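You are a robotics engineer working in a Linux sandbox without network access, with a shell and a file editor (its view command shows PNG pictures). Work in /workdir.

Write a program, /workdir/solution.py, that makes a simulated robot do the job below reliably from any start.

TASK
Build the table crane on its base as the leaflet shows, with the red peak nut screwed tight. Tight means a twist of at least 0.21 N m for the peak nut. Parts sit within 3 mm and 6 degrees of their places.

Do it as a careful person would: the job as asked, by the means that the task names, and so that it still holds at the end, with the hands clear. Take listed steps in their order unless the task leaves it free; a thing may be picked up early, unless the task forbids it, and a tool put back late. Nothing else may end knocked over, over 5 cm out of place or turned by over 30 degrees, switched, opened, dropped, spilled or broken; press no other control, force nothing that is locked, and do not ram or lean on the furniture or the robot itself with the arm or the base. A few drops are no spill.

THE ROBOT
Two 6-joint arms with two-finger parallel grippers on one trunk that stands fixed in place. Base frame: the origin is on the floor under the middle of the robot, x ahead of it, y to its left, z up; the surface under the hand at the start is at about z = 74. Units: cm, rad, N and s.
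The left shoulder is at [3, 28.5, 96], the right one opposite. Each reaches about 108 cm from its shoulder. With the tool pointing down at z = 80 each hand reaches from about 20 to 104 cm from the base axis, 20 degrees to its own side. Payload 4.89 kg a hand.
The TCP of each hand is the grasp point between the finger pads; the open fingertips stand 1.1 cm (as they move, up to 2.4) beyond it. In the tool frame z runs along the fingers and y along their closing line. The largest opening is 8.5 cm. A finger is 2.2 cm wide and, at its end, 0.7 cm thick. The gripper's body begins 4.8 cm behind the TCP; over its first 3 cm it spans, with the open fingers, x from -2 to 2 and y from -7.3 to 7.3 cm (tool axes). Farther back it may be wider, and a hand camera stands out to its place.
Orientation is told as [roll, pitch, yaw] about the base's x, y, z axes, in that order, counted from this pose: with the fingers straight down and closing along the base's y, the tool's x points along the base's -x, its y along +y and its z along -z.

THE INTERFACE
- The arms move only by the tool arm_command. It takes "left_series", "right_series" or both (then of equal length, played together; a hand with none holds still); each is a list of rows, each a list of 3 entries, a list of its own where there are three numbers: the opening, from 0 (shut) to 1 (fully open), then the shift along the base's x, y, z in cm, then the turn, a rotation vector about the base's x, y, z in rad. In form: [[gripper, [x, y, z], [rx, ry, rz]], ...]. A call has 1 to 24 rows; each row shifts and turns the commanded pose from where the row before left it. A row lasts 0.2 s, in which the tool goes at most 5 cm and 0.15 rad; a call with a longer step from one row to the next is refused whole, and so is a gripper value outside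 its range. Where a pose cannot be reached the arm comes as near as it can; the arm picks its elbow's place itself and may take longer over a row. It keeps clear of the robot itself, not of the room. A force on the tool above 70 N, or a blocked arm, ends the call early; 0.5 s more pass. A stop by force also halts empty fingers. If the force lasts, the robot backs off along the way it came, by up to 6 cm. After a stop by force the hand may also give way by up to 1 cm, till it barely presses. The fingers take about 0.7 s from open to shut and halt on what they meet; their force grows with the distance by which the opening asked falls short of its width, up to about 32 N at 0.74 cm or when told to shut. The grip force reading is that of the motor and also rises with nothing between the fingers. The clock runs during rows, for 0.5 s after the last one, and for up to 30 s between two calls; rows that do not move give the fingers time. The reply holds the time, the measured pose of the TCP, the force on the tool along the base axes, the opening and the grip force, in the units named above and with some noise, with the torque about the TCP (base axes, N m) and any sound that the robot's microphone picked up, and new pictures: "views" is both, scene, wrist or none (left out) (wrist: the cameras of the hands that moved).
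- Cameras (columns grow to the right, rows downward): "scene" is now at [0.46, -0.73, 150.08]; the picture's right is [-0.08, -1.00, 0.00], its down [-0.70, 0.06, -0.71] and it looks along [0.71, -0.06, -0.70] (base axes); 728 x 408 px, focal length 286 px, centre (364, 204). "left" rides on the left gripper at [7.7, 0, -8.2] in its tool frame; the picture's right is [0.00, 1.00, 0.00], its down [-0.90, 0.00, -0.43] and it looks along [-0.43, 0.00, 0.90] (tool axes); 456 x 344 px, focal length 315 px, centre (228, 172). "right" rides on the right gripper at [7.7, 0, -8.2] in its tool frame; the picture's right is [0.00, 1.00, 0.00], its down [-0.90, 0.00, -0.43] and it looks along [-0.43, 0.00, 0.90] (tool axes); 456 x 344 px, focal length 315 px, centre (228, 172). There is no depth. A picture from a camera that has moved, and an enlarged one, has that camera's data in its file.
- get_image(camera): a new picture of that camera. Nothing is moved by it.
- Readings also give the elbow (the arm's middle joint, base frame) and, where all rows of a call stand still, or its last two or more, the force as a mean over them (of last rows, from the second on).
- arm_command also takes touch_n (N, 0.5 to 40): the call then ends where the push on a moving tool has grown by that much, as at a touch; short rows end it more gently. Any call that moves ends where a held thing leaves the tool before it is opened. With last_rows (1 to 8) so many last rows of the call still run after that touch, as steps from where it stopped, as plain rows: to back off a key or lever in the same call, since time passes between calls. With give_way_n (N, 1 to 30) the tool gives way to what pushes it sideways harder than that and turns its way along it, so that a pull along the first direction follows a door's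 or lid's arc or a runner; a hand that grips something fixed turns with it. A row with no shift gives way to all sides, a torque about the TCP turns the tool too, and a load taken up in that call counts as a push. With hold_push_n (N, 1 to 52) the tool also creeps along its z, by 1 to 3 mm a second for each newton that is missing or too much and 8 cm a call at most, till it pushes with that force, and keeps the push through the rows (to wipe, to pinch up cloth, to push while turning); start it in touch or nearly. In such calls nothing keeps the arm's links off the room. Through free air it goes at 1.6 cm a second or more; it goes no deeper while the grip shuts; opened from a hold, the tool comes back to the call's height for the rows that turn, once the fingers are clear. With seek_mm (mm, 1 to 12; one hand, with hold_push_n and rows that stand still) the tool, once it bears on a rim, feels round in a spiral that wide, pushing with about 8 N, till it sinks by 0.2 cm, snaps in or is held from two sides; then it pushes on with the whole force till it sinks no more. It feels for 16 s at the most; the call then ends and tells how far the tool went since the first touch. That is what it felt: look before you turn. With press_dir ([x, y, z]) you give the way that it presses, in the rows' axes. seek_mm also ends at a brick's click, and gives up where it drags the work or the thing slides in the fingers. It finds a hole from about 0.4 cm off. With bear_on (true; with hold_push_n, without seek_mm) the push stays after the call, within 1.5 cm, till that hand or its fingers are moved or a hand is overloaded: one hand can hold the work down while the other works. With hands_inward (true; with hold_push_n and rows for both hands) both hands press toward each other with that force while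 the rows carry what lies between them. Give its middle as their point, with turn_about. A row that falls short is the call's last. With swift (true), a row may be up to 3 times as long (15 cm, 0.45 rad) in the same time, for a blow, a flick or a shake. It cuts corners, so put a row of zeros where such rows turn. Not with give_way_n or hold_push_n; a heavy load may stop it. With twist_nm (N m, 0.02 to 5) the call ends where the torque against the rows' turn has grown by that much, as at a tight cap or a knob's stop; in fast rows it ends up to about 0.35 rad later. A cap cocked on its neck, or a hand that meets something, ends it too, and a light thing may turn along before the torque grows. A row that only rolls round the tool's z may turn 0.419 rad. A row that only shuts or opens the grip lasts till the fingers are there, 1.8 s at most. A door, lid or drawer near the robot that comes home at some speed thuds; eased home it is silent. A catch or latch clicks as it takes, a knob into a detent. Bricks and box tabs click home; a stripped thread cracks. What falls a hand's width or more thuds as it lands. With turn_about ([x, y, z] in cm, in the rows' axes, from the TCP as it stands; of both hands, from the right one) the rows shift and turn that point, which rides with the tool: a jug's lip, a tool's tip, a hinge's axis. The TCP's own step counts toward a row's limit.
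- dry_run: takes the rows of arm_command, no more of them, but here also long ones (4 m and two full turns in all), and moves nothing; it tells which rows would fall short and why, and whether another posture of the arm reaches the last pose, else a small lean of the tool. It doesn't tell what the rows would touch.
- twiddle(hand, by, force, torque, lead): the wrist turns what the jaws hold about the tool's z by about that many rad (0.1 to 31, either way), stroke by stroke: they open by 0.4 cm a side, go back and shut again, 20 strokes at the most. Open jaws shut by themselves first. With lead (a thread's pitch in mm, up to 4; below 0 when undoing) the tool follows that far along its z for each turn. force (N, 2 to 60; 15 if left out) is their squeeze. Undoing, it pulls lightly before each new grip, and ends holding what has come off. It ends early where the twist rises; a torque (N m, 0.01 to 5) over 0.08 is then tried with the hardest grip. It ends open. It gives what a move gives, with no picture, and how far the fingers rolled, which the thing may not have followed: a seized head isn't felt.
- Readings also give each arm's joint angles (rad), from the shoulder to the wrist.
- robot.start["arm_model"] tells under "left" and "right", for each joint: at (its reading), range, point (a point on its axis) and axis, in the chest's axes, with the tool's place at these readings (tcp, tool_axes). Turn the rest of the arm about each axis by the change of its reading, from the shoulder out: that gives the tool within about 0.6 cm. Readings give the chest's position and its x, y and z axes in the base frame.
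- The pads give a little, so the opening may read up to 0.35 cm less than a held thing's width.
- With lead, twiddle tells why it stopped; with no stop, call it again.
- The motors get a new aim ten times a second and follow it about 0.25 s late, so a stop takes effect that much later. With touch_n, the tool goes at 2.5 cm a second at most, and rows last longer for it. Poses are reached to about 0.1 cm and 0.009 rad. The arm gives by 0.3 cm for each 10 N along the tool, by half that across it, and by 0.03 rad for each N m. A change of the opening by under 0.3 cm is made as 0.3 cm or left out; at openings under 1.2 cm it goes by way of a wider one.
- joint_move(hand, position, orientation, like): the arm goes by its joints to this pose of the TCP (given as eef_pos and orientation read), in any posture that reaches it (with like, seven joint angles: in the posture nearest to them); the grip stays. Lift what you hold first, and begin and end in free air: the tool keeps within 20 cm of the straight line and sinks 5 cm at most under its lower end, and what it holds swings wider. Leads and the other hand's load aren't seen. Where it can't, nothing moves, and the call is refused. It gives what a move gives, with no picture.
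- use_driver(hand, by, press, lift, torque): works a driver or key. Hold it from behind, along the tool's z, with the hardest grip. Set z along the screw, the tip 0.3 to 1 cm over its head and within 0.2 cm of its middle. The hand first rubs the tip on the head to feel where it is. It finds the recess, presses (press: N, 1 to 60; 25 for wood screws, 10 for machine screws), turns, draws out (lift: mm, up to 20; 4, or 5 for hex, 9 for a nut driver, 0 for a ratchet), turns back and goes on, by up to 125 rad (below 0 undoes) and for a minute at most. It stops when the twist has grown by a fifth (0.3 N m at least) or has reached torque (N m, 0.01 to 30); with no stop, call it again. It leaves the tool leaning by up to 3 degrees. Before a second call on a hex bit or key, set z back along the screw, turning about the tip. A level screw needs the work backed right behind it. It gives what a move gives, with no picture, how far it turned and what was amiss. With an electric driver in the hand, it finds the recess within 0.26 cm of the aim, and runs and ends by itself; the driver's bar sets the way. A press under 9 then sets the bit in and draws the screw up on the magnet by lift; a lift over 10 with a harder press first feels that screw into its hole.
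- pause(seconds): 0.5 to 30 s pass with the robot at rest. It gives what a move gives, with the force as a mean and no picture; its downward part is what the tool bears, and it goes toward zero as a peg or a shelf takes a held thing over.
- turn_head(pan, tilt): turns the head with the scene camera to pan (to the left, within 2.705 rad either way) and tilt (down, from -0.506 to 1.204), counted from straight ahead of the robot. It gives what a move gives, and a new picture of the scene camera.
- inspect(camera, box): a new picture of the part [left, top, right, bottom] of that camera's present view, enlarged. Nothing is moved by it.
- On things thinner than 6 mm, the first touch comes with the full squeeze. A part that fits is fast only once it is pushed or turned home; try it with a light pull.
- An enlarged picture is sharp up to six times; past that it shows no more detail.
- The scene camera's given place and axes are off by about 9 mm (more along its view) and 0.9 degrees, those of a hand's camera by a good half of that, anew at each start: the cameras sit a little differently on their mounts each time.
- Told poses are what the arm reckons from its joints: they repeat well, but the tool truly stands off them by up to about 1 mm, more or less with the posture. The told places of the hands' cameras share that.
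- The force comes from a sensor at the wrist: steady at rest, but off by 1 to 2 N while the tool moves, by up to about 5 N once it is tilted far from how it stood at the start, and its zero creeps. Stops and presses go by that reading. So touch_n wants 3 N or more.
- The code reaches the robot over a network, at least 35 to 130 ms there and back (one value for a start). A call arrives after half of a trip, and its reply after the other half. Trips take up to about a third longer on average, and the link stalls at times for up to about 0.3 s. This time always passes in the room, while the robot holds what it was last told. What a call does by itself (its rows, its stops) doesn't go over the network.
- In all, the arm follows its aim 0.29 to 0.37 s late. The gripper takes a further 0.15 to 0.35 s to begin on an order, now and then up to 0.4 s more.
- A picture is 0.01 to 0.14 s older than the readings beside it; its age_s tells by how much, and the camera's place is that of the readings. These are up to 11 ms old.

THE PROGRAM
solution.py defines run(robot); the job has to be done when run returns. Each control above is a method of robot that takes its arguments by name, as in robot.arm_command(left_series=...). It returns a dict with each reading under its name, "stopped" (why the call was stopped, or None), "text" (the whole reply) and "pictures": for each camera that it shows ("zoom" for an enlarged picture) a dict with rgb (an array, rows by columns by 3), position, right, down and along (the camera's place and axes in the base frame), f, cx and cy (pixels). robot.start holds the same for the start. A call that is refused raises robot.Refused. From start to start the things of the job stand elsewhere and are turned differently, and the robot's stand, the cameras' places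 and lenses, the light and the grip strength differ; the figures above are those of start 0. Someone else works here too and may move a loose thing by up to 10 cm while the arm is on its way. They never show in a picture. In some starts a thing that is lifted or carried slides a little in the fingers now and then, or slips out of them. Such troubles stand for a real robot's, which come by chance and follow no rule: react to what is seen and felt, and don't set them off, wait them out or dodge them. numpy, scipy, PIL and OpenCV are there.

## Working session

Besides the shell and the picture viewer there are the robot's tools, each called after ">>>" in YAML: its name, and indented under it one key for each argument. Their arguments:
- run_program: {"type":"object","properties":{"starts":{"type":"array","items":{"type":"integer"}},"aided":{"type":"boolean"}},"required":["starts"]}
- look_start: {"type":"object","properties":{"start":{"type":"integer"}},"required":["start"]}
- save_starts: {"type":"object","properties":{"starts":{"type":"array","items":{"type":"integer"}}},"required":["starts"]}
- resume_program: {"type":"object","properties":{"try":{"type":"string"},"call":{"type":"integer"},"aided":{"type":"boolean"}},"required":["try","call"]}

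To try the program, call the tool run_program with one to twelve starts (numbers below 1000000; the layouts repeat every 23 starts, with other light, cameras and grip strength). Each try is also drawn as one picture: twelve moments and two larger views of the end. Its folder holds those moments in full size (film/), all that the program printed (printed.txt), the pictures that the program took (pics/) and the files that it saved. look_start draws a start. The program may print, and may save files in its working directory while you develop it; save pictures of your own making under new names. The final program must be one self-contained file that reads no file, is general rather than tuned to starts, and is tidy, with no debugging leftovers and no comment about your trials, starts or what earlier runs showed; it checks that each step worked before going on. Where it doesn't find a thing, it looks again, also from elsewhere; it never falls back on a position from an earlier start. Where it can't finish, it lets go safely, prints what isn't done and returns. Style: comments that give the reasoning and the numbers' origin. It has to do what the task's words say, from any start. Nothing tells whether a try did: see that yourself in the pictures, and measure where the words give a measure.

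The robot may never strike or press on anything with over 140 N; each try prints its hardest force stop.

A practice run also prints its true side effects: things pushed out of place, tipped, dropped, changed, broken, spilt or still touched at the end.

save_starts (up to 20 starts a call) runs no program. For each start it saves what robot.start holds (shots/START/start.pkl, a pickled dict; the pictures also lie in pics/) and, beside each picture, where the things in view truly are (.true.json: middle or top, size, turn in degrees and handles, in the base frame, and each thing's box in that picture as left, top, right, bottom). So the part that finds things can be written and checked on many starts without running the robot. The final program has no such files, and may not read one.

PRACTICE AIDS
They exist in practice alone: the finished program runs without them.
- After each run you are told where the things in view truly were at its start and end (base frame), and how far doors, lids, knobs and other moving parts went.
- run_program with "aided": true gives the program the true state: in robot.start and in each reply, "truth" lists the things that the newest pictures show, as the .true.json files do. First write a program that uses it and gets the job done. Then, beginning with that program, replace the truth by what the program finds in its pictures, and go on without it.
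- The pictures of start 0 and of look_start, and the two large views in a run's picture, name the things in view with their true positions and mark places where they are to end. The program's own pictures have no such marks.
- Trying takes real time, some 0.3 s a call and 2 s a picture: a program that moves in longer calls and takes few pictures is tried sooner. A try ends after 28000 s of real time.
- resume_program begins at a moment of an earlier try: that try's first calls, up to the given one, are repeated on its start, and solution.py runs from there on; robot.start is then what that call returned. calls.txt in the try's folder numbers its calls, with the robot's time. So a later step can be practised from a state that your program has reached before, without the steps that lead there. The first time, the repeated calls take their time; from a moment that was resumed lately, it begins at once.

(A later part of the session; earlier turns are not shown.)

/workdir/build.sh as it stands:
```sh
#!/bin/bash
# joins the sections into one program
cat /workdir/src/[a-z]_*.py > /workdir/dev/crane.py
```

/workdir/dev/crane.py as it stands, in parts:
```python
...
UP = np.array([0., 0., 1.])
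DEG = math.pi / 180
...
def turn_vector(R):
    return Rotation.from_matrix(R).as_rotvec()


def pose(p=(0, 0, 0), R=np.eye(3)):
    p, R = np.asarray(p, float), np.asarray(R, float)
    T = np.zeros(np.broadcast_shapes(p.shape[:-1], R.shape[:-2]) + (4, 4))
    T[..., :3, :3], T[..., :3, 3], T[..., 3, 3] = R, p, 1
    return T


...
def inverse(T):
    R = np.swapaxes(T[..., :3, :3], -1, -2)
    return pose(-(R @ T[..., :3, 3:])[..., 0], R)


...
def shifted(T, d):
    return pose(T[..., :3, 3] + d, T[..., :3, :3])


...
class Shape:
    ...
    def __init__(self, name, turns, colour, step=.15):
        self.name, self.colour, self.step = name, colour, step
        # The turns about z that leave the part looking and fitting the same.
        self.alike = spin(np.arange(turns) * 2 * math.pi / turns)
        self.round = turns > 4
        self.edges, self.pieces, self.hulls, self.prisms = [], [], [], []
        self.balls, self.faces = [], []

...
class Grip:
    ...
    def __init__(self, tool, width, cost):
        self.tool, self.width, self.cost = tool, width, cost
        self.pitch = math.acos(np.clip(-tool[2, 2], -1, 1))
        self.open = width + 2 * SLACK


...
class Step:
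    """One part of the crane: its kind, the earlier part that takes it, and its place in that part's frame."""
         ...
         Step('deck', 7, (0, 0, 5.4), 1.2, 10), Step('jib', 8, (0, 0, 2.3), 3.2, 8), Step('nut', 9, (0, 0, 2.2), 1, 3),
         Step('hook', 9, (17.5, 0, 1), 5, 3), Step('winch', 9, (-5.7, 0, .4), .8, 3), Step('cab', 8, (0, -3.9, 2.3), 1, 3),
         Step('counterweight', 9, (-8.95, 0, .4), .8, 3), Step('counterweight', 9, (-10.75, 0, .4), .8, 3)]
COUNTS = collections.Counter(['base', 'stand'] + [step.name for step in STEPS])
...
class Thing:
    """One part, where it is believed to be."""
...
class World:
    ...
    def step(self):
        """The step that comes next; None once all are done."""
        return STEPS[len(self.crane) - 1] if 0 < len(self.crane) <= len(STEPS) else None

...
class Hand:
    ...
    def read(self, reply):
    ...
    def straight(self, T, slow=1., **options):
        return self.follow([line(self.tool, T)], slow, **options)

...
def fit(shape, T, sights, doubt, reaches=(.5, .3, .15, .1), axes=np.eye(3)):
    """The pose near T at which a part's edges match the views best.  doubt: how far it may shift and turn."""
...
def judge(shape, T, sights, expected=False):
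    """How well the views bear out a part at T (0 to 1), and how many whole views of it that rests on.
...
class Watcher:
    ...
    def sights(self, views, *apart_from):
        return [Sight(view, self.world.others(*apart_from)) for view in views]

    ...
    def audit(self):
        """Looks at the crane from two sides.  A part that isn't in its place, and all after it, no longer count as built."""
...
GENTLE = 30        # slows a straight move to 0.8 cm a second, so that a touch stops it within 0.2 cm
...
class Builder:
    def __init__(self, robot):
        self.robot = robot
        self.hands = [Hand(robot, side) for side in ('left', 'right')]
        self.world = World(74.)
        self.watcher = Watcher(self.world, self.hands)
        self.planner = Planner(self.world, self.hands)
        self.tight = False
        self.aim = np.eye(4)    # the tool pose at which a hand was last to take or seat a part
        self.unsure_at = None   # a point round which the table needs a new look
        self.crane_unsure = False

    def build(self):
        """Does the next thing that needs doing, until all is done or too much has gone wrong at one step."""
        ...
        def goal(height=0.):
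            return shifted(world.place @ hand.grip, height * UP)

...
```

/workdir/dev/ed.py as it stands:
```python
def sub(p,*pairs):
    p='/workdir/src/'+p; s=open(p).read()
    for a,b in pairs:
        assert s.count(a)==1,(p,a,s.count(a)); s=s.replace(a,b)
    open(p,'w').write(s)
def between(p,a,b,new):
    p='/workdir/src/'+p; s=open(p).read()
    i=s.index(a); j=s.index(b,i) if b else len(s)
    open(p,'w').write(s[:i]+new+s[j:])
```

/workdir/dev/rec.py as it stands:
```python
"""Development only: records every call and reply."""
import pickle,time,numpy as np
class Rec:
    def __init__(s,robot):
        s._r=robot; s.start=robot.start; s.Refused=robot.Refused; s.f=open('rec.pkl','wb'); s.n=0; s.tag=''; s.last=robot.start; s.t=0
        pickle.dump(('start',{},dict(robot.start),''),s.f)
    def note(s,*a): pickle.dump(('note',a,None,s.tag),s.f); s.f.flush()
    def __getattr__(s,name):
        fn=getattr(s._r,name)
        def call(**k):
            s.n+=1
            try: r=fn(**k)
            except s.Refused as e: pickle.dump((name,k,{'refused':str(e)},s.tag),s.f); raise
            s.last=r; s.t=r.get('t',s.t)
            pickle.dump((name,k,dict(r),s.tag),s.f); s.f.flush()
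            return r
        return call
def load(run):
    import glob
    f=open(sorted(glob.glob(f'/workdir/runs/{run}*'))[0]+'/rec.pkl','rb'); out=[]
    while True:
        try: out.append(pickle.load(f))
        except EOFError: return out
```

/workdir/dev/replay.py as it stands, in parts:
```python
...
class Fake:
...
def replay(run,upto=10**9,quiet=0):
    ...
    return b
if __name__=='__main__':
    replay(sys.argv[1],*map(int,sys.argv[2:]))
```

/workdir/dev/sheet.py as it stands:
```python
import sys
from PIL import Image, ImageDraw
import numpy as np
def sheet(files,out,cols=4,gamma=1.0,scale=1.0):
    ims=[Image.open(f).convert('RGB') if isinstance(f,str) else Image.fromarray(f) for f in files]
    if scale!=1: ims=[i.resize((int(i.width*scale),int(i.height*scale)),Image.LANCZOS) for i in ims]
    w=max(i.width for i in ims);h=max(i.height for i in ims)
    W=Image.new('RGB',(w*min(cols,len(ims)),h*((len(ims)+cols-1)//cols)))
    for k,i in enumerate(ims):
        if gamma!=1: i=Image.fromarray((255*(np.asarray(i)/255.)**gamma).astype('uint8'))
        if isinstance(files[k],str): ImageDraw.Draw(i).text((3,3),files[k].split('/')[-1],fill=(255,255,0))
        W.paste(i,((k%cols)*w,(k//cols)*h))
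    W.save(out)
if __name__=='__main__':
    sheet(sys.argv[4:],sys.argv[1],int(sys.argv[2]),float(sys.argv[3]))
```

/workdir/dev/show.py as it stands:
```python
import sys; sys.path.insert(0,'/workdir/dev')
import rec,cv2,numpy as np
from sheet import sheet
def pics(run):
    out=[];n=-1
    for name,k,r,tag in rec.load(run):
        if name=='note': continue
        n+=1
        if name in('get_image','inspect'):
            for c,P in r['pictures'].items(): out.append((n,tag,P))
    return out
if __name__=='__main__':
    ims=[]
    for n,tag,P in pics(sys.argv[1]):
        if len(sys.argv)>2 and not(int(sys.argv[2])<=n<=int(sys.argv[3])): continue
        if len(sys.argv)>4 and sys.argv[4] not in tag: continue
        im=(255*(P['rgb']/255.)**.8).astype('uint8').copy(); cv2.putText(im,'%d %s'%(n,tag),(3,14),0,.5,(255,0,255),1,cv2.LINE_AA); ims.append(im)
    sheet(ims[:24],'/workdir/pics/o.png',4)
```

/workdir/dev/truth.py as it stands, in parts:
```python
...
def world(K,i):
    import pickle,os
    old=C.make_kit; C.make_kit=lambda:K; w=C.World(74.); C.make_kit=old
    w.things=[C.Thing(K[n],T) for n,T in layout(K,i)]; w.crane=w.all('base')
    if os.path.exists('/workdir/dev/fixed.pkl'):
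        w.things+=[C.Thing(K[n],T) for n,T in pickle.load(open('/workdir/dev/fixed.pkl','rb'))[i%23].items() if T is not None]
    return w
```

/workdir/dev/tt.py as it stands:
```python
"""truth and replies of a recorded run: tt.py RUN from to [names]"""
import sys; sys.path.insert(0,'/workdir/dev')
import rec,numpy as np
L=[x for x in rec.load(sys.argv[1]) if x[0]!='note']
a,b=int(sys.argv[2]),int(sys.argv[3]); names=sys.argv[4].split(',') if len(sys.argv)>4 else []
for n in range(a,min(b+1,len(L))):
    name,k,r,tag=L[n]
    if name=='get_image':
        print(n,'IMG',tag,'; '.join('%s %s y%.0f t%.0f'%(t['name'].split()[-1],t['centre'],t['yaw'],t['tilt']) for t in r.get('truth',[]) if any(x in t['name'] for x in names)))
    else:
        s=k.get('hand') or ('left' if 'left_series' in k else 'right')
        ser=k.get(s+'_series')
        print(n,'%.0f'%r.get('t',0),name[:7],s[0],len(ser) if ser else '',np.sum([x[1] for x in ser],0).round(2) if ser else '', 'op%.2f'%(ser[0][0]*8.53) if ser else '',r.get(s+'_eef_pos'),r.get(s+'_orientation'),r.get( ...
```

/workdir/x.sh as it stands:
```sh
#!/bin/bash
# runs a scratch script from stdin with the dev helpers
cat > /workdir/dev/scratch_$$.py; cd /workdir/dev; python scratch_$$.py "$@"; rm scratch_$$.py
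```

View /workdir/pics/o.png

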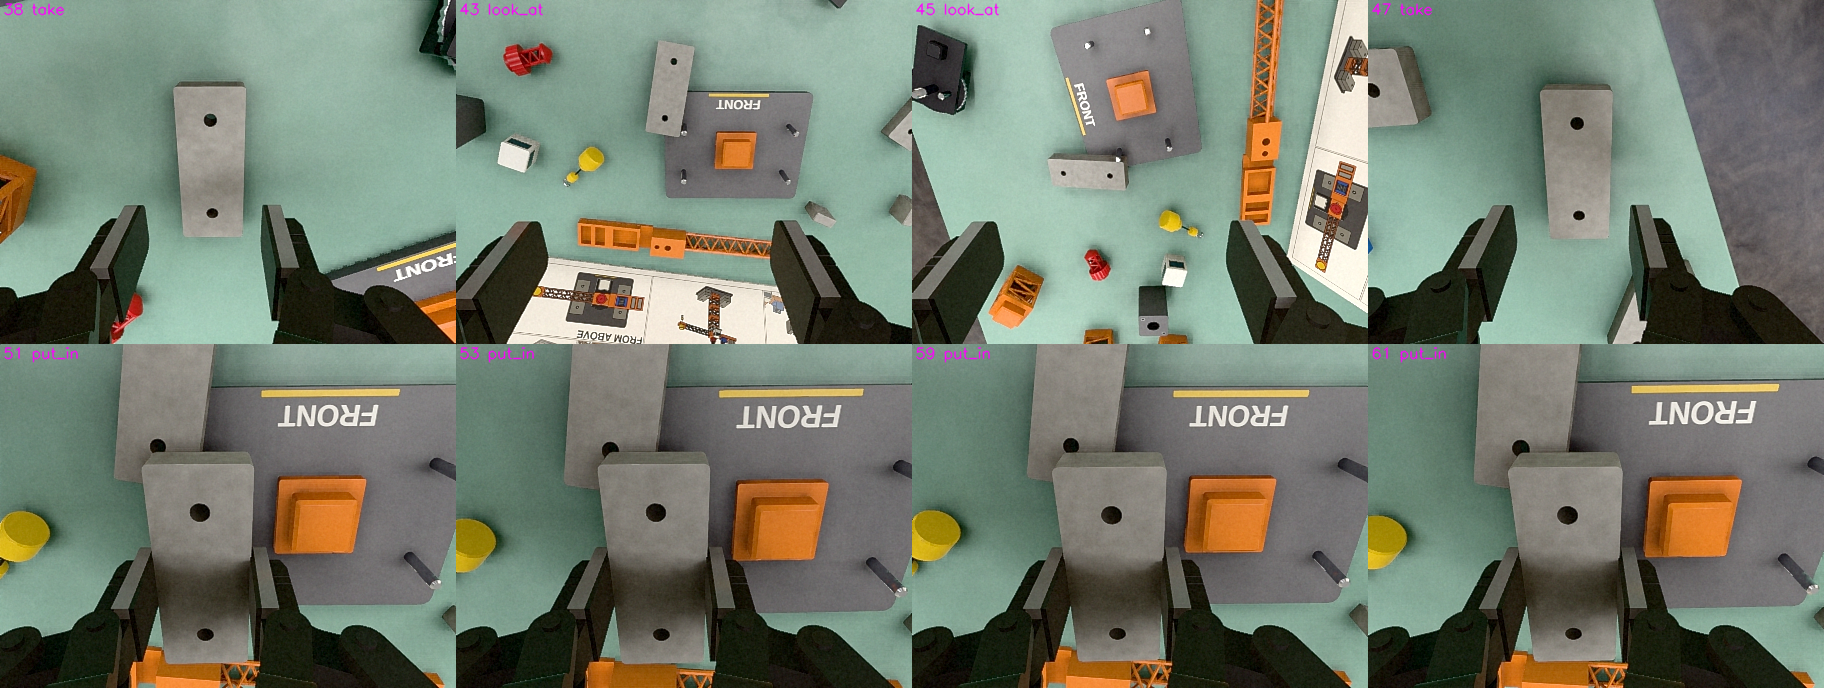

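```bash
cd /workdir; sed -n 1,70p runs/014_start10/notes.txt | cut -c1-170; python dev/tt.py 014_start10 36 60 slab,base | cut -c1-260
```

```text
 18    24   88 found base 0.72 [89.73 5.49 74.62] 1.68 0
 26    43  153 calibrated right [0.33 -0.11 0.23 0.00 -0.00 0.01 -0.76 0.22 0.17 -0.01] [0.92 0.88 0.89 0.86]
 35    68  230 calibrated left [0.61 0.15 0.40 -0.01 0.01 -0.01 -0.76 0.17 -0.03 -0.00] [0.88 0.86 0.90 0.88]
 35    68  231 found mast 0.85 [70.94 -9.45 77.05] 0.71 0
 35    68  232 found mast 0.78 [77.10 -17.04 77.14] 0.58 0
 35    68  232 found mast 0.76 [81.09 -39.61 77.03] 0.49 0
 35    68  233 found jib 0.81 [101.58 -22.61 74.92] 1.68 0
 35    68  234 found deck 0.68 [73.21 -29.75 75.66] 0.05 0
 35    68  234 found slab 0.87 [98.27 21.49 74.87] 0.26 0
 35    68  235 found slab 0.94 [79.54 45.75 74.93] 0.57 0
 35    68  235 found slab 0.94 [80.02 26.03 74.85] 0.93 0
 35    68  235 found slab 0.91 [68.87 2.00 74.87] 0.68 0
 35    68  236 found cab 0.72 [86.35 -32.36 75.63] 0.64 0
 35    68  237 found winch 0.75 [94.09 27.94 75.40] 0.52 0
 35    68  237 found nut 0.80 [92.24 -11.61 75.40] 99.42 0
 35    68  237 found hook 0.71 [87.72 -11.57 75.42] 79.12 0
 35    68  238 found counterweight 0.90 [72.69 10.01 75.60] 0.53 0
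 35    68  238 found counterweight 0.89 [71.20 35.90 75.60] 0.05 0
 35    68  239 found stand 0.73 [89.40 -27.04 76.70] 0.71 0
 35    68  241 move left base False 0 10.00 10.00
 37    83  276 refit base 0.88 [0.04 0.01]
 38    87  285 at pick None [-0.05 0.02 0.04]
 39    88  290 gap 3.00 3.00
 43    94  315 built base 0.90 0.83 [-0.14 -0.02 -0.03] [0.10 0.06 0.15]
 43    94  316 move right slab True 0.44 0.00 0.68
 46   104  343 refit slab 0.96 [0.11 0.02]
 47   107  351 at pick None [0.03 -0.04 -0.01]
 48   109  360 gap 3.60 3.60
 49   112  371 !! Step 1: the slab has left the fingers.
    Step 1: the slab has left the fingers.
 84   245  843 found slab 0.76 [77.75 6.86 75.69] 150.26 2
 84   245  844 !! Step 1: no hand can take the slab to its place.
    Step 1: no hand can take the slab to its place.
 88   281  936 !! Step 1: no hand can take the slab to its place.
    Step 1: no hand can take the slab to its place.
 92   290  964 !! Step 1: no hand can take the slab to its place.
    Step 1: no hand can take the slab to its place.
 92   290  964 !! Gave up: step 1 went wrong too often. Not built 
    Gave up: step 1 went wrong too often. Not built in: slab, slab, slab, slab, mast, mast, mast, deck, jib, nut, hook, winch, cab, counterweight, counterweight. The nut 
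36 83 arm_com l 11 [-0.71 -2.84 -4.37] op4.00 [88.73, 5.67, 84.23] [0.003, -0.178, 0.082] [0.1, 0.3, -0.6] 4.0  {}  []
37 IMG take base [89.0, 5.7, 75.9] y-175 t0; slab [68.8, 2.0, 74.8] y-20 t0; slab [79.6, 45.7, 74.8] y-168 t0; slab [98.3, 21.5, 74.8] y-91 t0; slab [80.0, 26.1, 74.8] y-175 t0
38 87 arm_com l 6 [-0.09 -0.02 -6.  ] op4.00 [88.59, 5.67, 78.27] [-0.005, -0.176, 0.102] [-0.1, 0.6, 0.0] 4.0  {'touch_n': 5}  []
39 88 arm_com l 1 [0. 0. 0.] op0.00 [88.59, 5.67, 78.27] [-0.007, -0.178, 0.098] [-0.4, 0.3, 0.6] 3.0  {}  []
40 91 arm_com l 10 [-3.  3.  0.] op0.00 [85.69, 8.45, 78.29] [-0.009, -0.176, 0.101] [4.0, -5.9, -0.9] 3.0  {}  []
41 92 arm_com l 1 [0. 0. 0.] op4.00 [85.68, 8.45, 78.28] [-0.009, -0.178, 0.101] [0.2, -0.1, -0.9] 3.96  {}  []
42 94 arm_com l 6 [0. 0. 6.] op4.00 [85.57, 8.66, 84.22] [-0.009, -0.178, 0.101] [0.0, 0.0, -1.8] 3.96  {}  []
43 IMG look_back base [86.2, 8.5, 75.9] y-174 t0; slab [68.8, 2.0, 74.8] y-20 t0; slab [79.6, 45.7, 74.8] y-168 t0; slab [98.3, 21.5, 74.8] y-91 t0; slab [80.0, 26.1, 74.8] y-175 t0
44 100 arm_com l 17 [-43.57  39.32  23.68] op4.00 [42.05, 47.93, 107.92] [0.009, 0.004, 0.538] [0.2, -0.1, -0.3] 3.96  {}  []
45 104 arm_com r 17 [ 26.86  50.06 -25.01] op4.60 [68.88, 2.04, 83.03] [0.002, 0.01, 1.215] [0.1, -0.7, 0.4] 4.63  {}  []
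46 IMG take base [86.2, 8.5, 75.9] y-174 t0; slab [68.8, 2.0, 74.8] y-20 t0; slab [79.6, 45.7, 74.8] y-168 t0; slab [98.3, 21.5, 74.8] y-91 t0; slab [80.0, 26.1, 74.8] y-175 t0
47 107 arm_com r 6 [-0.12  0.   -6.07] op4.60 [68.79, 2.0, 76.95] [-0.003, -0.009, 1.213] [-0.1, -0.6, 0.5] 4.63  {'touch_n': 5}  []
48 109 arm_com r 1 [0. 0. 0.] op0.00 [68.78, 2.0, 76.96] [-0.003, -0.009, 1.213] [-0.1, -0.5, 0.5] 3.6  {}  []
49 112 arm_com r 10 [11.65  5.94  5.54] op0.00 [80.47, 7.99, 82.49] [0.0, 0.005, 1.674] [-0.2, -0.4, 0.1] 0.0 stopped in row 10 (right hand): the held thing left the tool; the comm {}  []
50 115 arm_com r 12 [-4.37 -2.39 18.53] op8.53 [76.08, 5.56, 101.08] [-0.002, -0.003, 0.442] [-0.1, -0.1, -0.5] 8.53  {}  []
51 IMG look_at base [86.2, 8.5, 75.9] y-174 t0; slab [77.8, 6.9, 75.6] y6 t31; slab [79.6, 45.7, 74.8] y-168 t0; slab [98.3, 21.5, 74.8] y-91 t0; slab [80.0, 26.1, 74.8] y-175 t0
52 118 arm_com r 13 [ 1.44 -0.4   0.1 ] op8.53 [77.57, 5.13, 101.13] [0.148, 0.221, -0.976] [0.4, -2.3, 0.5] 8.53  {}  []
53 IMG look_at base [86.2, 8.5, 75.9] y-174 t0; slab [77.8, 6.9, 75.6] y6 t31; slab [79.6, 45.7, 74.8] y-168 t0; slab [98.3, 21.5, 74.8] y-91 t0; slab [80.0, 26.1, 74.8] y-175 t0
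54 125 arm_com r 13 [ 2.25 -1.81 -4.51] op8.53 [79.76, 3.28, 96.61] [0.211, -0.155, 0.628] [0.8, -2.0, 0.6] 8.53  {}  []
55 128 arm_com r 13 [ 2.07 -1.66 -4.14] op8.53 [81.75, 1.6, 92.57] [-0.15, -0.215, 2.171] [0.7, -2.0, 0.4] 8.53  {}  []
56 IMG look_at base [86.2, 8.5, 75.9] y-174 t0; slab [77.8, 6.9, 75.6] y6 t31; slab [79.6, 45.7, 74.8] y-168 t0; slab [98.3, 21.5, 74.8] y-91 t0; slab [80.0, 26.1, 74.8] y-175 t0
57 132 arm_com r 15 [-9.42 -1.03 -2.55] op8.53 [72.35, 0.57, 90.07] [0.213, -0.491, 0.356] [1.2, -1.1, 2.5] 8.53  {}  []
58 IMG look_at base [86.2, 8.5, 75.9] y-174 t0; slab [77.8, 6.9, 75.6] y6 t31; slab [79.6, 45.7, 74.8] y-168 t0; slab [98.3, 21.5, 74.8] y-91 t0; slab [80.0, 26.1, 74.8] y-175 t0
59 154 arm_com r 12 [ -8.35 -36.55  18.12] op8.53 [64.08, -36.0, 108.19] [0.0, 0.216, 0.0] [0.5, -0.9, -1.6] 8.53  {}  []
60 IMG survey base [86.2, 8.5, 75.9] y-174 t0; slab [77.8, 6.9, 75.6] y6 t31; slab [79.6, 45.7, 74.8] y-168 t0; slab [98.3, 21.5, 74.8] y-91 t0; slab [80.0, 26.1, 74.8] y-175 t0
```

```bash
cd /workdir; cat > dev/snap.py <<'EOF'
"""Development only: the builder's state as plain data."""
import sys; sys.path.insert(0,'/workdir/dev')
import pickle,glob,numpy as np,crane as C
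def take(b):
    w=b.world; th=w.things; ix=lambda t:th.index(t) if t in th else None
    return dict(things=[(t.shape.name,t.pose.copy(),t.resting) for t in th],crane=[ix(t) for t in w.crane],spots=w.spots,table=w.table,
      hands=[dict({k:getattr(h,k) for k in('mount','offset','opening','white','grip','width','tool','gap','force')},holds=ix(h.holds)) for h in b.hands],
      active=b.hands.index(b.watcher.active),cleared=[(ix(t),p) for t,p in b.planner.cleared.items() if t in th],failed=list(b.planner.failed),
      own={k:v for k,v in vars(b).items() if k in('tight','aim','unsure_at','crane_unsure')})
def restore(b,s):
    w=b.world; w.things=th=[C.Thing(w.kit[n],T,r) for n,T,r in s['things']]; w.crane=[th[i] for i in s['crane']]; w.spots=s['spots']; w.table=s['table']
    for h,d in zip(b.hands,s['hands']):
        for k,v in d.items(): setattr(h,k,v)
        h.holds=None if d['holds'] is None else th[d['holds']]
    b.watcher.active=b.hands[s['active']]; b.planner.cleared={th[i]:p for i,p in s['cleared']}; b.planner.failed=list(s['failed'])
    for k,v in s['own'].items(): setattr(b,k,v)
def load(run):
    d=sorted(glob.glob(f'/workdir/runs/{run}*'))[0]; f=open(d+'/snaps.pkl','rb'); out={}
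    while True:
        try: n,s=pickle.load(f); out.setdefault(n,s)
        except EOFError: return out
def start(run): return pickle.load(open(sorted(glob.glob(f'/workdir/runs/{run}*'))[0]+'/rec.pkl','rb'))[2]
if __name__=='__main__':
    import replay
    run=sys.argv[1]; r=replay.Fake(run,int(sys.argv[2])); f=open(f'/workdir/runs/{run}/snaps.pkl','wb'); work=C.Builder.work
    def w(b): pickle.dump((r.n,take(b)),f); f.flush(); return work(b)
    C.Builder.work=w
    try: C.Builder(r).build()
    except replay.End as e: print(run,e,r.n)
EOF
cat > dev/harness.py <<'EOF'
"""Development only: runs the program with recording and notes in a file."""
import sys,time,traceback,pickle,resource; sys.path.insert(0,'/workdir/dev')
import numpy as np, crane as C, rec, snap
def fmt(a):
    if isinstance(a,(float,np.floating)): return '%.2f'%a
    if isinstance(a,(tuple,list,np.ndarray)): return '['+' '.join(fmt(x) for x in a)+']'
    return str(a)[:48]
class Stop(BaseException): pass
def run(robot,hook=None,main=None,resume=None,limit=1400,until=None):
    """resume: (run, call).  until(builder): ends the try when true at the start of a piece of work."""
    r=rec.Rec(robot,resume and snap.start(resume[0]),resume[1] if resume else 0); log=open('notes.txt','w'); B=[]; t0=time.process_time(); w0=time.time(); sf=open('snaps.pkl','wb')
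    t00=robot.start.get('t',0) or 0
    def note(*a): log.write('%3d %5.0f %4.0f '%(r.n,r.t,time.time()-w0)+' '.join(map(fmt,a))+'\n'); log.flush()
    C.note=note
    def pr(*a): log.write('%3d %5.0f %4.0f !! '%(r.n,r.t,time.time()-w0)+' '.join(map(str,a))+'\n'); log.flush(); print('%d %.0fs'%(r.n,r.t),*a)
    C.print=pr
    init,look,work=C.Builder.__init__,C.Hand.look,C.Builder.work
    def binit(s,rb):
        init(s,rb); B.append(s)
        if resume: snap.restore(s,snap.load(resume[0])[resume[1]])
        if hook: hook(s,r,note)
    def hlook(h):
        if r.t>t00+limit: raise Stop('dev time limit')
        w=B[0].world; r.tag=sys._getframe(1).f_code.co_name
        r.note('world',h.side,h.tool,h.gap,[(t.shape.name,t.pose,t is h.holds) for t in w.things],h.mount,w.table)
        return look(h)
    def bwork(b):
        pickle.dump((r.n,snap.take(b)),sf); sf.flush()
        if until and until(b): raise Stop('until')
        return work(b)
    C.Builder.__init__=binit; C.Hand.look=hlook; C.Builder.work=bwork
    try: (main or C.run)(r)
    except Stop as e: print('STOP',e)
    except Exception: note('CRASH'); print(traceback.format_exc()[-1200:])
    finally: C.Builder.__init__=init; C.Hand.look=look; C.Builder.work=work
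    print('calls',r.n,'t',r.t,'cpu %.0f real %.0f'%(time.process_time()-t0,time.time()-w0),'MB',resource.getrusage(resource.RUSAGE_SELF).ru_maxrss//1000)
EOF
python - <<'EOF'
p='/workdir/dev/rec.py'; s=open(p).read()
s=s.replace("""    def __init__(s,robot):
        s._r=robot; s.start=robot.start;""","""    def __init__(s,robot,start=None,n=0):
        s._r=robot; s.start=start or robot.start;""").replace("s.n=0; s.tag","s.n=n; s.tag").replace("""        pickle.dump(('start',{},dict(robot.start),''),s.f)
""","""        pickle.dump(('start',{},dict(s.start),''),s.f)
        for _ in range(n): pickle.dump(('skip',{},{},''),s.f)
""")
open(p,'w').write(s)
EOF
cp dev/crane.py dev/crane014.py
cd dev; export OPENBLAS_NUM_THREADS=1; (python snap.py 014_start2 223; python snap.py 014_start10 50;  python snap.py 014_start0 250) & (python snap.py 014_start1 440; python snap.py 014_start19 250; python snap.py 014_start18 258) ; wait
```

```text
014_start2 end 223
Step 1: the slab has left the fingers.
Step 1: the slab does not go in.
Step 1: the slab does not go in.
Step 1: the slab does not go in.
Step 1: the slab has left the fingers.
Step 1: the fingers did not close on the slab as they should.
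Step 1: the slab does not go in.
Step 1: the slab does not go in.
Step 1: the slab does not go in.
Step 1: the slab has left the fingers.
014_start1 end 440
Step 1: the slab has left the fingers.
014_start10 end 50
Step 4: the slab has left the fingers.
Step 4: the slab has left the fingers.
Step 10: the nut is no longer where it was.
014_start19 end 250
014_start0 end 250
014_start18 end 258
```

```bash
cd /workdir; grep -n -B3 -A6 '!!' runs/014_start19/notes.txt | head -90 | cut -c1-150; grep -B6 -A3 'left the fingers\|did not close' runs/014_start1/notes.txt | tail -50 | cut -c1-150
```

```text
57- 78   160  520 refit slab 0.92 [0.08 0.01]
58- 79   164  528 at pick None [0.01 0.02 0.01]
59- 80   165  533 gap 3.60 3.60
60: 81   167  541 !! Step 4: the slab has left the fingers.
61-    Step 4: the slab has left the fingers.
62- 85   174  563 found slab 0.96 [81.22 39.25 74.77] 0.55 0
63- 85   174  563 move left slab True 0.30 0.00 0.55
64- 88   181  579 refit slab 0.92 [0.06 0.01]
65- 89   185  586 at pick None [0.04 -0.02 0.05]
66- 90   187  594 gap 3.60 3.60
67: 91   190  607 !! Step 4: the slab has left the fingers.
68-    Step 4: the slab has left the fingers.
69- 95   196  629 found slab 0.89 [79.39 16.40 74.76] 0.37 0
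70- 95   196  629 move left slab True 0.28 0.00 0.37
71- 97   202  644 refit slab 0.93 [0.03 0.01]
72- 98   205  653 at pick None [-0.04 -0.00 -0.01]
73- 99   207  660 gap 3.60 3.60
--
142-175   348 1211 move right nut False 4.71 110.00 9.71
143-177   355 1232 refit nut 0.34 [0.18 0.10]
144-177   355 1232 refit nut 0.29 [0.17 0.03]
145:177   355 1232 !! Step 10: the nut is no longer where it was.
146-    Step 10: the nut is no longer where it was.
147-181   362 1252 found nut 0.85 [87.33 -22.38 75.35] 101.80 0
148-181   362 1254 move right nut False 4.71 110.00 8.20
149-183   366 1264 refit nut 0.84 [0.08 0.01]
150-184   370 1274 at pick None [0.03 0.05 -0.00]
151-185   372 1277 gap 2.75 2.78
--
216-260   678 2805 seated hook 0.01 0.73 [0.01 0.01 -0.01] [1.25 -0.34 0.06]
217-264   689 2833 built jib 0.15 1.14 [-0.00 0.01 -0.01] [0.10 -0.10 -0.32]
218-264   689 2833 seated hook 0.00 2.17 [0.07 0.08 -0.18] [0.10 -1.88 -0.30]
219:264   689 2833 !! Step 11: the hook is not to be seen in its place
220-    Step 11: the hook is not to be seen in its place.
221-281   720 2920 found hook 0.80 [76.38 -43.86 76.07] 66.67 2
222-281   720 2921 move right hook True 1.50 30.00 36.34
223-283   728 2936 refit hook 0.89 [0.06 0.02]
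224-284   731 2944 at pick None [0.02 -0.00 0.02]
225-285   733 2950 gap 2.48 2.40
--
227-287   737 2976 built jib 0.27 0.23 [0.23 -0.33 0.05] [-0.01 1.22 1.22]
228-289   740 2986 in hand hook 0.62 [-0.04 -0.04 0.25] [-0.02 -19.93 0.06] 2.36
229-289   740 2986 built jib 0.25 0.50 [0.18 0.09 0.03] [0.27 0.89 -0.36]
230:289   740 2986 !! Step 11: the jib is not where it was.
231-    Step 11: the jib is not where it was.
232-291   745 3001 in hand hook 0.77 [-0.05 -0.01 0.02] [-0.33 1.96 -0.17] 2.36
233-292   749 3013 down stopped in row 15 (right hand): the force on the [0.02 0.01 -0.20]
234-295   752 3021 refit hook 0.83 [0.07 0.00]
235-299   758 3036 built base 0.59 0.67 [0.06 -0.02 0.01] [-0.02 -0.00 0.14]
236-299   758 3036 built slab 0.30 1.98 [-0.04 -0.03 0.00] [-0.06 -0.14 0.25]
237:299   758 3036 !! Step 11: the slab is no longer in its place.
238-    Step 11: the slab is no longer in its place.
239-308   785 3110 refit mast 0.73 [0.06 0.02]
240-308   785 3110 refit mast 0.42 [0.07 0.04]
241-308   785 3110 refit mast 0.43 [0.14 0.09]
242-308   785 3110 gone mast [78.04 -4.44 83.97] 0.00 0.88
243-316   824 3228 refit jib 0.08 [0.03 0.01]
 35    66  237 found counterweight 0.69 [88.72 6.11 75.47] 0.73 0
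 35    66  238 found stand 0.82 [84.54 -36.91 76.61] 0.24 0
 35    66  239 move right slab True 0.38 0.00 0.92
 38    85  283 refit slab 0.72 [0.15 0.01]
 39    88  293 at pick None [0.01 -0.06 -0.03]
 40    90  297 gap 3.60 3.60
 41    93  307 !! Step 1: the slab has left the fingers.
    Step 1: the slab has left the fingers.
 45    99  329 found slab 0.82 [77.23 -15.05 75.65] 12.39 2
 45    99  330 move right slab True 0.38 0.00 1.33
 47   108  354 refit slab 0.92 [0.18 0.02]
--
228   395 1522 refit slab 0.96 [0.27 0.02]
228   395 1522 refit counterweight 0.94 [0.26 0.01]
228   395 1524 move right slab True 1.37 0.00 0.72
231   406 1553 refit slab 0.95 [0.27 0.01]
232   410 1563 at pick None [0.03 -0.00 0.05]
233   411 1570 gap 3.60 3.60
234   414 1580 !! Step 1: the slab has left the fingers.
    Step 1: the slab has left the fingers.
238   420 1601 found slab 0.93 [67.03 -21.96 74.80] 0.50 0
238   420 1603 move right slab True 1.37 0.00 0.50
240   426 1618 refit slab 0.96 [0.04 0.01]
241   429 1627 at pick None [-0.06 -0.02 -0.01]
242   431 1632 gap 0.00 3.60
244   433 1642 !! Step 1: the fingers did not close on the slab as
    Step 1: the fingers did not close on the slab as they should.
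248   440 1662 refit slab 0.00 [0.10 0.01]
248   440 1663 refit slab 0.00 [0.17 0.00]
248   440 1663 gone slab [67.05 -21.97 74.77] 0.00 2.00
--
430   724 2744 refit mast 0.70 [0.21 0.16]
430   724 2744 refit counterweight 0.94 [0.35 0.01]
430   724 2746 move right slab True 2.37 0.00 0.12
433   735 2774 refit slab 0.94 [0.03 0.01]
434   739 2781 at pick None [0.01 -0.00 0.04]
435   740 2784 gap 3.60 3.60
436   742 2789 !! Step 1: the slab has left the fingers.
    Step 1: the slab has left the fingers.
440   748 2803 refit counterweight 0.91 [0.34 0.03]
440   748 2804 found slab 0.91 [65.66 13.00 74.78] 0.55 0
440   748 2805 move right slab True 2.37 0.00 0.55
```

```bash
cd /workdir; ./x.sh <<'EOF'
from ed import *
sub('d_world.py',("""         Step('hook', 9, (17.5, 0, 1), 5, 3), Step('winch', 9, (-5.7, 0, .4), .8, 3), Step('cab', 8, (0, -3.9, 2.3), 1, 3),
         Step('counterweight', 9, (-8.95, 0, .4), .8, 3), Step('counterweight', 9, (-10.75, 0, .4), .8, 3)]""",
"""         Step('winch', 9, (-5.7, 0, .4), .8, 0), Step('cab', 8, (0, -3.9, 2.3), 1, 0), Step('hook', 9, (17.5, 0, 1), 5, 0),
         Step('counterweight', 9, (-8.95, 0, .4), .8, 0), Step('counterweight', 9, (-10.75, 0, .4), .8, 0)]"""))
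import snap
print(sorted(snap.load('014_start2')))
EOF
./build.sh; cat > solution.py <<'EOF'
import sys; sys.path.insert(0,'/workdir/dev')
import harness, crane as C, numpy as np
from crane import *
def hook(b,r,note):
    def seat_part(hand, step, goal, clear):
        hand.straight(shifted(goal, clear*UP))
        below=b.world.crane[step.on]
        for h in ([3.3,1.2] if step.name=='hook' else [])+[.45,.1]:
            st=hand.straight(shifted(goal,h*UP),GENTLE,touch_n=3)
            v=hand.look(); s=b.watcher.sights([v],below)
            T=fit(below.shape,below.pose,s,[.3,.3,.3,.03,.06,.05],(.5,.3,.15,.1)); ch=inverse(below.pose)@T
            note('stage',h,st,hand.tool[:3,3]-goal[:3,3],judge(below.shape,T,s,True),ch[:3,3],turn_vector(ch[:3,:3])/DEG)
        return True
    b.seat_part=seat_part
    b.square_up=lambda: b.watcher.audit()
    def stock(t): raise harness.Stop(str(t))
    b.take_stock=stock
def run(robot): harness.run(robot,hook,resume=('014_start2',222),limit=300)
EOF
```

```text
[35, 50, 64, 78, 91, 105, 118, 131, 144, 158, 169, 180, 222]
```

>>> resume_program:
  try: "014_start2"
  call: 222
  aided: true

```text
start 2: the program ran to its end; ended at 711 s after 75 calls; force stops 0; side effects: none; picture: runs/015_start2/film.png
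truly, at the start (base frame, cm): crane base middle [81.1, -1.2, 75.9], turned -82.0 degrees; ballast slab middle [83.3, 14.9, 74.8], turned 164.0 degrees; ballast slab middle [80.9, 28.6, 74.8], turned 4.0 degrees; ballast slab middle [63.8, -13.0, 74.8], turned -26.0 degrees; ballast slab middle [67.1, -2.7, 74.8], turned 66.0 degrees; mast section middle [78.4, -36.7, 77.3], turned 9.0 degrees; mast section middle [67.6, -26.8, 77.3], turned 164.0 degrees; mast section middle [76.6, -29.2, 77.3], turned 31.0 degrees; slewing deck middle [82.0, -16.5, 76.7], turned 9.0 degrees; crane jib middle [92.8, -7.4, 75.1], turned -92.0 degrees; crane cab middle [87.1, -25.3, 75.5], turned -66.0 degrees; counterweight middle [93.7, 16.8, 75.5], turned -78.0 degrees; counterweight middle [100.0, 16.2, 75.5], turned -132.0 degrees; crane winch middle [74.4, 15.4, 75.5], turned 63.0 degrees; hook block middle [91.6, -41.2, 74.9], turned 170.0 degrees; peak nut middle [65.9, -36.0, 75.3], turned -36.0 degrees
truly, at the end (base frame, cm): crane base middle [81.1, -1.2, 75.9], turned -82.0 degrees; ballast slab middle [80.3, 4.5, 77.4], turned 98.0 degrees; ballast slab middle [81.9, -7.0, 77.4], turned 98.0 degrees; ballast slab middle [80.3, 4.5, 75.8], turned -82.0 degrees; ballast slab middle [81.9, -7.0, 75.8], turned 98.0 degrees; mast section middle [81.0, -1.2, 89.7], turned 8.0 degrees; mast section middle [81.0, -1.2, 78.9], turned -172.0 degrees; mast section middle [81.0, -1.2, 84.3], turned 8.0 degrees; slewing deck middle [79.6, -1.4, 94.5], turned -82.0 degrees; crane jib middle [81.4, -4.8, 95.2], turned -83.0 degrees; crane cab middle [77.1, -1.8, 95.6], turned -82.0 degrees; counterweight middle [79.7, 8.8, 95.9], turned -104.0 degrees; counterweight middle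 [100.0, 16.2, 75.5], turned -132.0 degrees; crane winch middle [80.2, 4.5, 96.0], turned 97.0 degrees; hook block middle [83.0, -18.5, 93.4], turned -159.0 degrees; peak nut middle [80.9, -1.2, 98.5], turned -112.0 degrees
297 711s Step 14: the counterweight does not sit in its place.
STOP the counterweight does not sit in its place
calls 297 t 710.8 cpu 7 real 208 MB 168
```

```bash
cd /workdir; cut -c1-170 runs/015_start2/notes.txt; python dev/tt.py 015 222 297 jib,hook,winch,cab,counter,deck | grep IMG | cut -c1-250; python dev/show.py 015 226 297 ; ./x.sh <<'EOF'
import show,cv2,numpy as np
from sheet import sheet
ims=[]
for n,tag,P in show.pics('015'):
    if tag=='take': continue
    im=(255*(P['rgb']/255.)**.8).astype('uint8').copy(); cv2.putText(im,'%d %s'%(n,tag),(3,14),0,.5,(255,0,255),1,cv2.LINE_AA); ims.append(im)
print(len(ims)); sheet(ims[:25],'/workdir/pics/o.png',5,scale=.85)
EOF
```

```text
222     0    1 move left winch True 0.34 10.00 10.01
225   592   13 refit winch 0.88 [0.10 0.01]
226   595   16 at pick None [0.03 0.01 0.03]
227   596   18 gap 2.59 2.60
229   600   25 in hand winch 0.76 [-0.13 -0.00 0.13] [0.26 1.24 0.14] 2.59
229   600   25 built jib 0.87 0.42 [-0.02 -0.09 -0.01] [-0.41 -0.23 -0.14]
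231   601   29 in hand winch 0.75 [0.03 0.00 -0.06] [0.01 0.20 0.18] 2.59
231   601   29 built jib 0.85 0.84 [-0.00 -0.00 0.01] [0.12 0.06 0.07]
234   605   37 stage 0.45 None [0.03 -0.00 0.46] [0.86 0.41] [0.03 0.02 0.02] [-0.01 -0.17 -0.04]
236   607   43 stage 0.10 None [0.02 0.01 0.12] [0.86 0.42] [0.04 0.02 0.02] [0.22 -0.29 -0.16]
239   610   48 built jib 0.89 0.70 [-0.03 -0.03 0.03] [-0.25 -0.01 -0.18]
239   610   48 seated winch 0.77 0.84 [-0.07 -0.06 0.02] [-0.63 0.27 1.20]
239   610   49 move right cab True 0.62 0.00 1.35
242   621   60 refit cab 0.85 [0.12 0.02]
243   624   64 at pick None [0.01 -0.01 -0.03]
244   625   65 gap 3.00 3.00
246   631   75 in hand cab 0.82 [-0.03 0.03 -0.04] [0.81 2.15 -0.27] 3.00
246   631   75 built deck 0.69 0.28 [0.06 -0.01 0.00] [-0.09 0.00 -0.70]
248   632   78 in hand cab 0.79 [-0.05 -0.01 0.02] [-0.09 0.82 0.36] 3.00
248   632   78 built deck 0.73 0.50 [-0.00 0.02 -0.00] [0.01 0.01 -0.36]
251   636   87 stage 0.45 None [0.01 -0.03 0.46] [0.78 0.19] [0.00 0.14 -0.08] [0.25 0.10 -0.06]
253   638   93 stage 0.10 None [-0.02 -0.03 0.12] [0.73 0.19] [0.00 0.07 -0.20] [-1.32 0.13 -0.14]
256   641   99 built deck 0.78 0.27 [0.00 0.04 0.00] [-0.06 -0.09 0.20]
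256   641   99 seated cab 0.80 1.00 [0.01 -0.15 0.17] [0.84 0.11 -0.43]
256   641  100 move right hook True 1.33 50.00 30.99
258   646  106 refit hook 0.86 [0.19 0.01]
259   650  110 at pick None [0.01 0.02 0.03]
260   651  112 gap 2.37 2.40
262   656  120 in hand hook 0.87 [-0.11 -0.00 0.21] [-0.13 0.15 0.18] 2.37
262   656  120 built jib 0.91 0.46 [-0.12 0.04 0.01] [-0.00 0.37 0.54]
264   657  124 in hand hook 0.86 [-0.01 -0.01 0.00] [-0.01 0.11 -0.19] 2.37
264   657  124 built jib 0.91 0.90 [0.01 0.02 -0.03] [0.14 -0.17 -0.06]
267   663  131 stage 3.30 None [0.01 -0.03 3.29] [0.88 0.40] [-0.09 0.04 0.10] [-0.24 0.34 -0.13]
269   667  137 stage 1.20 None [0.00 -0.02 1.19] [0.89 0.34] [-0.03 0.04 -0.09] [-0.30 -0.29 -0.11]
271   669  141 stage 0.45 None [0.01 -0.01 0.47] [0.85 0.34] [-0.05 -0.01 -0.06] [0.26 -0.28 0.09]
273   671  144 stage 0.10 None [0.00 -0.00 0.10] [0.86 0.29] [-0.00 0.06 -0.10] [0.35 -0.43 -0.12]
276   674  148 built jib 0.83 0.43 [0.00 0.00 -0.02] [0.07 -0.00 -0.02]
276   674  148 seated hook 0.89 0.78 [0.10 -0.01 0.09] [-0.14 0.31 0.67]
276   674  148 move left counterweight True 0.35 10.00 10.22
279   684  158 refit counterweight 0.89 [0.09 0.01]
280   687  161 at pick None [0.06 0.00 -0.03]
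281   688  162 gap 2.81 2.80
283   692  169 in hand counterweight 0.74 [-0.12 -0.02 0.03] [0.21 1.41 -0.21] 2.81
283   692  169 built jib 0.84 0.39 [0.09 -0.06 0.02] [0.39 -0.22 0.32]
285   693  171 in hand counterweight 0.80 [-1.30 -0.01 0.26] [0.36 30.54 -0.16] 2.81
285   693  171 built jib 0.83 0.74 [-0.00 -0.01 0.01] [-0.05 -0.03 0.03]
288   698  181 stage 0.45 stopped in row 9 (left hand): the force on the t [-0.02 0.03 0.68] [0.83 0.34] [0.14 0.01 -0.01] [-0.17 0.16 -0.06]
290   700  192 stage 0.10 None [0.06 -0.00 0.19] [0.52 0.29] [0.28 -0.02 -0.09] [-0.30 0.52 -0.98]
293   704  199 built jib 0.78 0.45 [0.04 0.04 -0.01] [0.03 -0.16 -0.65]
293   704  199 seated counterweight 0.56 0.72 [-0.06 -0.02 -0.01] [-0.79 1.15 0.35]
297   711  208 built jib 0.69 1.53 [-0.06 -0.04 0.03] [-0.30 0.19 -0.23]
297   711  208 seated counterweight 0.60 2.23 [-0.38 0.18 -0.42] [3.84 6.19 2.17]
297   711  208 !! Step 14: the counterweight does not sit in its place.
225 IMG take deck [79.6, -1.4, 94.5] y-81 t0; jib [81.5, -4.7, 95.2] y-82 t0; cab [87.1, -25.3, 75.5] y-66 t0; counterweight [93.7, 16.8, 75.5] y-78 t0; counterweight [100.0, 16.2, 75.5] y-132 t0; winch [74.4, 15.4, 75.5] y63 t0; block [91.6, -41.2, 
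229 IMG put_in deck [79.6, -1.4, 94.5] y-81 t0; jib [81.5, -4.7, 95.2] y-82 t0; cab [87.1, -25.3, 75.5] y-66 t0; counterweight [93.7, 16.8, 75.5] y-78 t0; counterweight [100.0, 16.2, 75.5] y-132 t0; winch [80.2, 4.4, 98.4] y99 t1; block [91.6, -41.2,
231 IMG put_in deck [79.6, -1.4, 94.5] y-81 t0; jib [81.5, -4.7, 95.2] y-82 t0; cab [87.1, -25.3, 75.5] y-66 t0; counterweight [93.7, 16.8, 75.5] y-78 t0; counterweight [100.0, 16.2, 75.5] y-132 t0; winch [80.1, 4.6, 97.6] y99 t1; block [91.6, -41.2,
234 IMG seat_part deck [79.6, -1.4, 94.5] y-81 t0; jib [81.5, -4.7, 95.2] y-82 t0; cab [87.1, -25.3, 75.5] y-66 t0; counterweight [93.7, 16.8, 75.5] y-78 t0; counterweight [100.0, 16.2, 75.5] y-132 t0; winch [80.2, 4.5, 96.5] y99 t1; block [91.6, -41
236 IMG seat_part deck [79.6, -1.4, 94.5] y-81 t0; jib [81.5, -4.7, 95.2] y-82 t0; cab [87.1, -25.3, 75.5] y-66 t0; counterweight [93.7, 16.8, 75.5] y-78 t0; counterweight [100.0, 16.2, 75.5] y-132 t0; winch [80.2, 4.5, 96.1] y99 t2; block [91.6, -41
239 IMG look_back deck [79.6, -1.4, 94.5] y-81 t0; jib [81.5, -4.7, 95.2] y-82 t0; cab [87.1, -25.3, 75.5] y-66 t0; counterweight [93.7, 16.8, 75.5] y-78 t0; counterweight [100.0, 16.2, 75.5] y-132 t0; winch [80.1, 4.5, 96.0] y99 t0; block [91.6, -41
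242 IMG take deck [79.6, -1.4, 94.5] y-81 t0; jib [81.5, -4.7, 95.2] y-82 t0; cab [87.1, -25.3, 75.5] y-66 t0; winch [80.1, 4.5, 96.0] y99 t0; block [91.6, -41.2, 74.9] y170 t80
246 IMG put_in deck [79.6, -1.4, 94.5] y-81 t0; jib [81.5, -4.7, 95.2] y-82 t0; cab [77.1, -1.8, 98.2] y-80 t2; winch [80.1, 4.5, 96.0] y99 t0; block [91.6, -41.2, 74.9] y170 t80
248 IMG put_in deck [79.6, -1.4, 94.5] y-81 t0; jib [81.5, -4.7, 95.2] y-82 t0; cab [77.2, -1.8, 97.2] y-81 t0; winch [80.1, 4.5, 96.0] y99 t0; block [91.6, -41.2, 74.9] y170 t80
251 IMG seat_part deck [79.7, -1.4, 94.6] y-81 t0; jib [81.5, -4.7, 95.2] y-82 t0; cab [77.2, -1.8, 96.0] y-81 t1; counterweight [93.7, 16.8, 75.5] y-78 t0; winch [80.2, 4.5, 96.0] y99 t0; block [91.6, -41.2, 74.9] y170 t80
253 IMG seat_part deck [79.7, -1.4, 94.6] y-81 t0; jib [81.5, -4.7, 95.2] y-82 t0; cab [77.2, -1.8, 95.7] y-81 t1; counterweight [93.7, 16.8, 75.5] y-78 t0; winch [80.2, 4.5, 96.0] y99 t0; block [91.6, -41.2, 74.9] y170 t80
256 IMG look_back deck [79.7, -1.4, 94.5] y-81 t0; jib [81.5, -4.7, 95.2] y-82 t0; cab [77.2, -1.8, 95.6] y-81 t0; winch [80.2, 4.5, 96.0] y99 t0; block [91.6, -41.2, 74.9] y170 t80
258 IMG take deck [79.7, -1.4, 94.5] y-81 t0; jib [81.5, -4.7, 95.2] y-82 t0; cab [77.2, -1.8, 95.6] y-81 t0; winch [80.2, 4.5, 96.0] y99 t0; block [91.6, -41.2, 74.9] y170 t80
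262 IMG put_in deck [79.7, -1.4, 94.5] y-81 t0; jib [81.5, -4.7, 95.2] y-82 t0; cab [77.2, -1.8, 95.6] y-81 t0; counterweight [93.7, 16.8, 75.5] y-78 t0; counterweight [100.0, 16.2, 75.5] y-132 t0; winch [80.2, 4.5, 96.0] y99 t0; block [83.2, -18.4, 
264 IMG put_in deck [79.7, -1.4, 94.5] y-81 t0; jib [81.5, -4.7, 95.2] y-82 t0; cab [77.2, -1.8, 95.6] y-81 t0; counterweight [93.7, 16.8, 75.5] y-78 t0; counterweight [100.0, 16.2, 75.5] y-132 t0; winch [80.2, 4.5, 96.0] y99 t0; block [83.3, -18.3, 
267 IMG seat_part deck [79.7, -1.4, 94.5] y-81 t0; jib [81.5, -4.7, 95.2] y-82 t0; cab [77.2, -1.8, 95.6] y-81 t0; counterweight [93.7, 16.8, 75.5] y-78 t0; counterweight [100.0, 16.2, 75.5] y-132 t0; winch [80.2, 4.5, 96.0] y99 t0; block [83.4, -18.
269 IMG seat_part deck [79.7, -1.4, 94.5] y-81 t0; jib [81.5, -4.7, 95.2] y-82 t0; cab [77.2, -1.8, 95.6] y-81 t0; counterweight [93.7, 16.8, 75.5] y-78 t0; counterweight [100.0, 16.2, 75.5] y-132 t0; winch [80.2, 4.5, 96.0] y99 t0; block [83.4, -18.
271 IMG seat_part deck [79.7, -1.4, 94.5] y-81 t0; jib [81.5, -4.7, 95.2] y-82 t0; cab [77.2, -1.8, 95.6] y-81 t0; counterweight [93.7, 16.8, 75.5] y-78 t0; counterweight [100.0, 16.2, 75.5] y-132 t0; winch [80.2, 4.5, 96.0] y99 t0; block [83.4, -18.
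273 IMG seat_part deck [79.7, -1.4, 94.5] y-81 t0; jib [81.5, -4.7, 95.2] y-82 t0; cab [77.2, -1.8, 95.6] y-81 t0; counterweight [93.7, 16.8, 75.5] y-78 t0; counterweight [100.0, 16.2, 75.5] y-132 t0; winch [80.2, 4.5, 96.0] y99 t0; block [83.4, -18.
276 IMG look_back deck [79.7, -1.4, 94.5] y-81 t0; jib [81.5, -4.7, 95.2] y-82 t0; cab [77.2, -1.8, 95.6] y-81 t0; counterweight [93.7, 16.8, 75.5] y-78 t0; counterweight [100.0, 16.2, 75.5] y-132 t0; winch [80.2, 4.5, 96.0] y99 t0; block [83.4, -18.
279 IMG take deck [79.7, -1.4, 94.5] y-81 t0; jib [81.5, -4.7, 95.2] y-82 t0; cab [77.2, -1.8, 95.6] y-81 t0; counterweight [93.7, 16.8, 75.5] y-78 t0; counterweight [100.0, 16.2, 75.5] y-132 t0; winch [80.2, 4.5, 96.0] y99 t0; block [83.4, -18.5, 93
283 IMG put_in deck [79.7, -1.4, 94.5] y-81 t0; jib [81.5, -4.7, 95.2] y-82 t0; cab [77.2, -1.8, 95.6] y-81 t0; counterweight [79.8, 7.8, 98.6] y-82 t1; counterweight [100.0, 16.2, 75.5] y-132 t0; winch [80.2, 4.5, 96.0] y99 t0; block [83.4, -18.5, 9
285 IMG put_in deck [79.7, -1.4, 94.5] y-81 t0; jib [81.5, -4.7, 95.2] y-82 t0; cab [77.2, -1.8, 95.6] y-81 t0; counterweight [79.7, 7.9, 97.6] y-81 t1; counterweight [100.0, 16.2, 75.5] y-132 t0; winch [80.2, 4.5, 96.0] y99 t0; block [83.4, -18.5, 9
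288 IMG seat_part deck [79.7, -1.4, 94.5] y-81 t0; jib [81.5, -4.8, 95.2] y-82 t0; cab [77.2, -1.8, 95.6] y-81 t0; counterweight [79.7, 7.9, 96.5] y-82 t31; counterweight [100.0, 16.2, 75.5] y-132 t0; winch [80.2, 4.5, 96.0] y99 t0; block [83.3, -18.
290 IMG seat_part deck [79.6, -1.5, 94.8] y-82 t5; jib [81.4, -4.8, 95.7] y-83 t5; cab [77.1, -1.8, 95.8] y-82 t5; counterweight [79.8, 7.9, 96.0] y-82 t31; counterweight [100.0, 16.2, 75.5] y-132 t0; winch [80.2, 4.5, 95.7] y98 t5; block [83.1, -18.
293 IMG look_back deck [79.6, -1.4, 94.5] y-82 t0; jib [81.4, -4.8, 95.2] y-83 t0; cab [77.1, -1.8, 95.6] y-82 t0; counterweight [79.7, 8.8, 95.9] y-104 t90; counterweight [100.0, 16.2, 75.5] y-132 t0; winch [80.2, 4.5, 96.0] y97 t0; block [83.0, -18
295 IMG look_at deck [79.6, -1.4, 94.5] y-82 t0; jib [81.4, -4.8, 95.2] y-83 t0; cab [77.1, -1.8, 95.6] y-82 t0; counterweight [79.7, 8.8, 95.9] y-104 t90; counterweight [100.0, 16.2, 75.5] y-132 t0; winch [80.2, 4.5, 96.0] y97 t0; block [83.0, -18.5
297 IMG look_at deck [79.6, -1.4, 94.5] y-82 t0; jib [81.4, -4.8, 95.2] y-83 t0; cab [77.1, -1.8, 95.6] y-82 t0; counterweight [79.7, 8.8, 95.9] y-104 t90; counterweight [100.0, 16.2, 75.5] y-132 t0; winch [80.2, 4.5, 96.0] y97 t0; block [83.0, -18.5
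24
```

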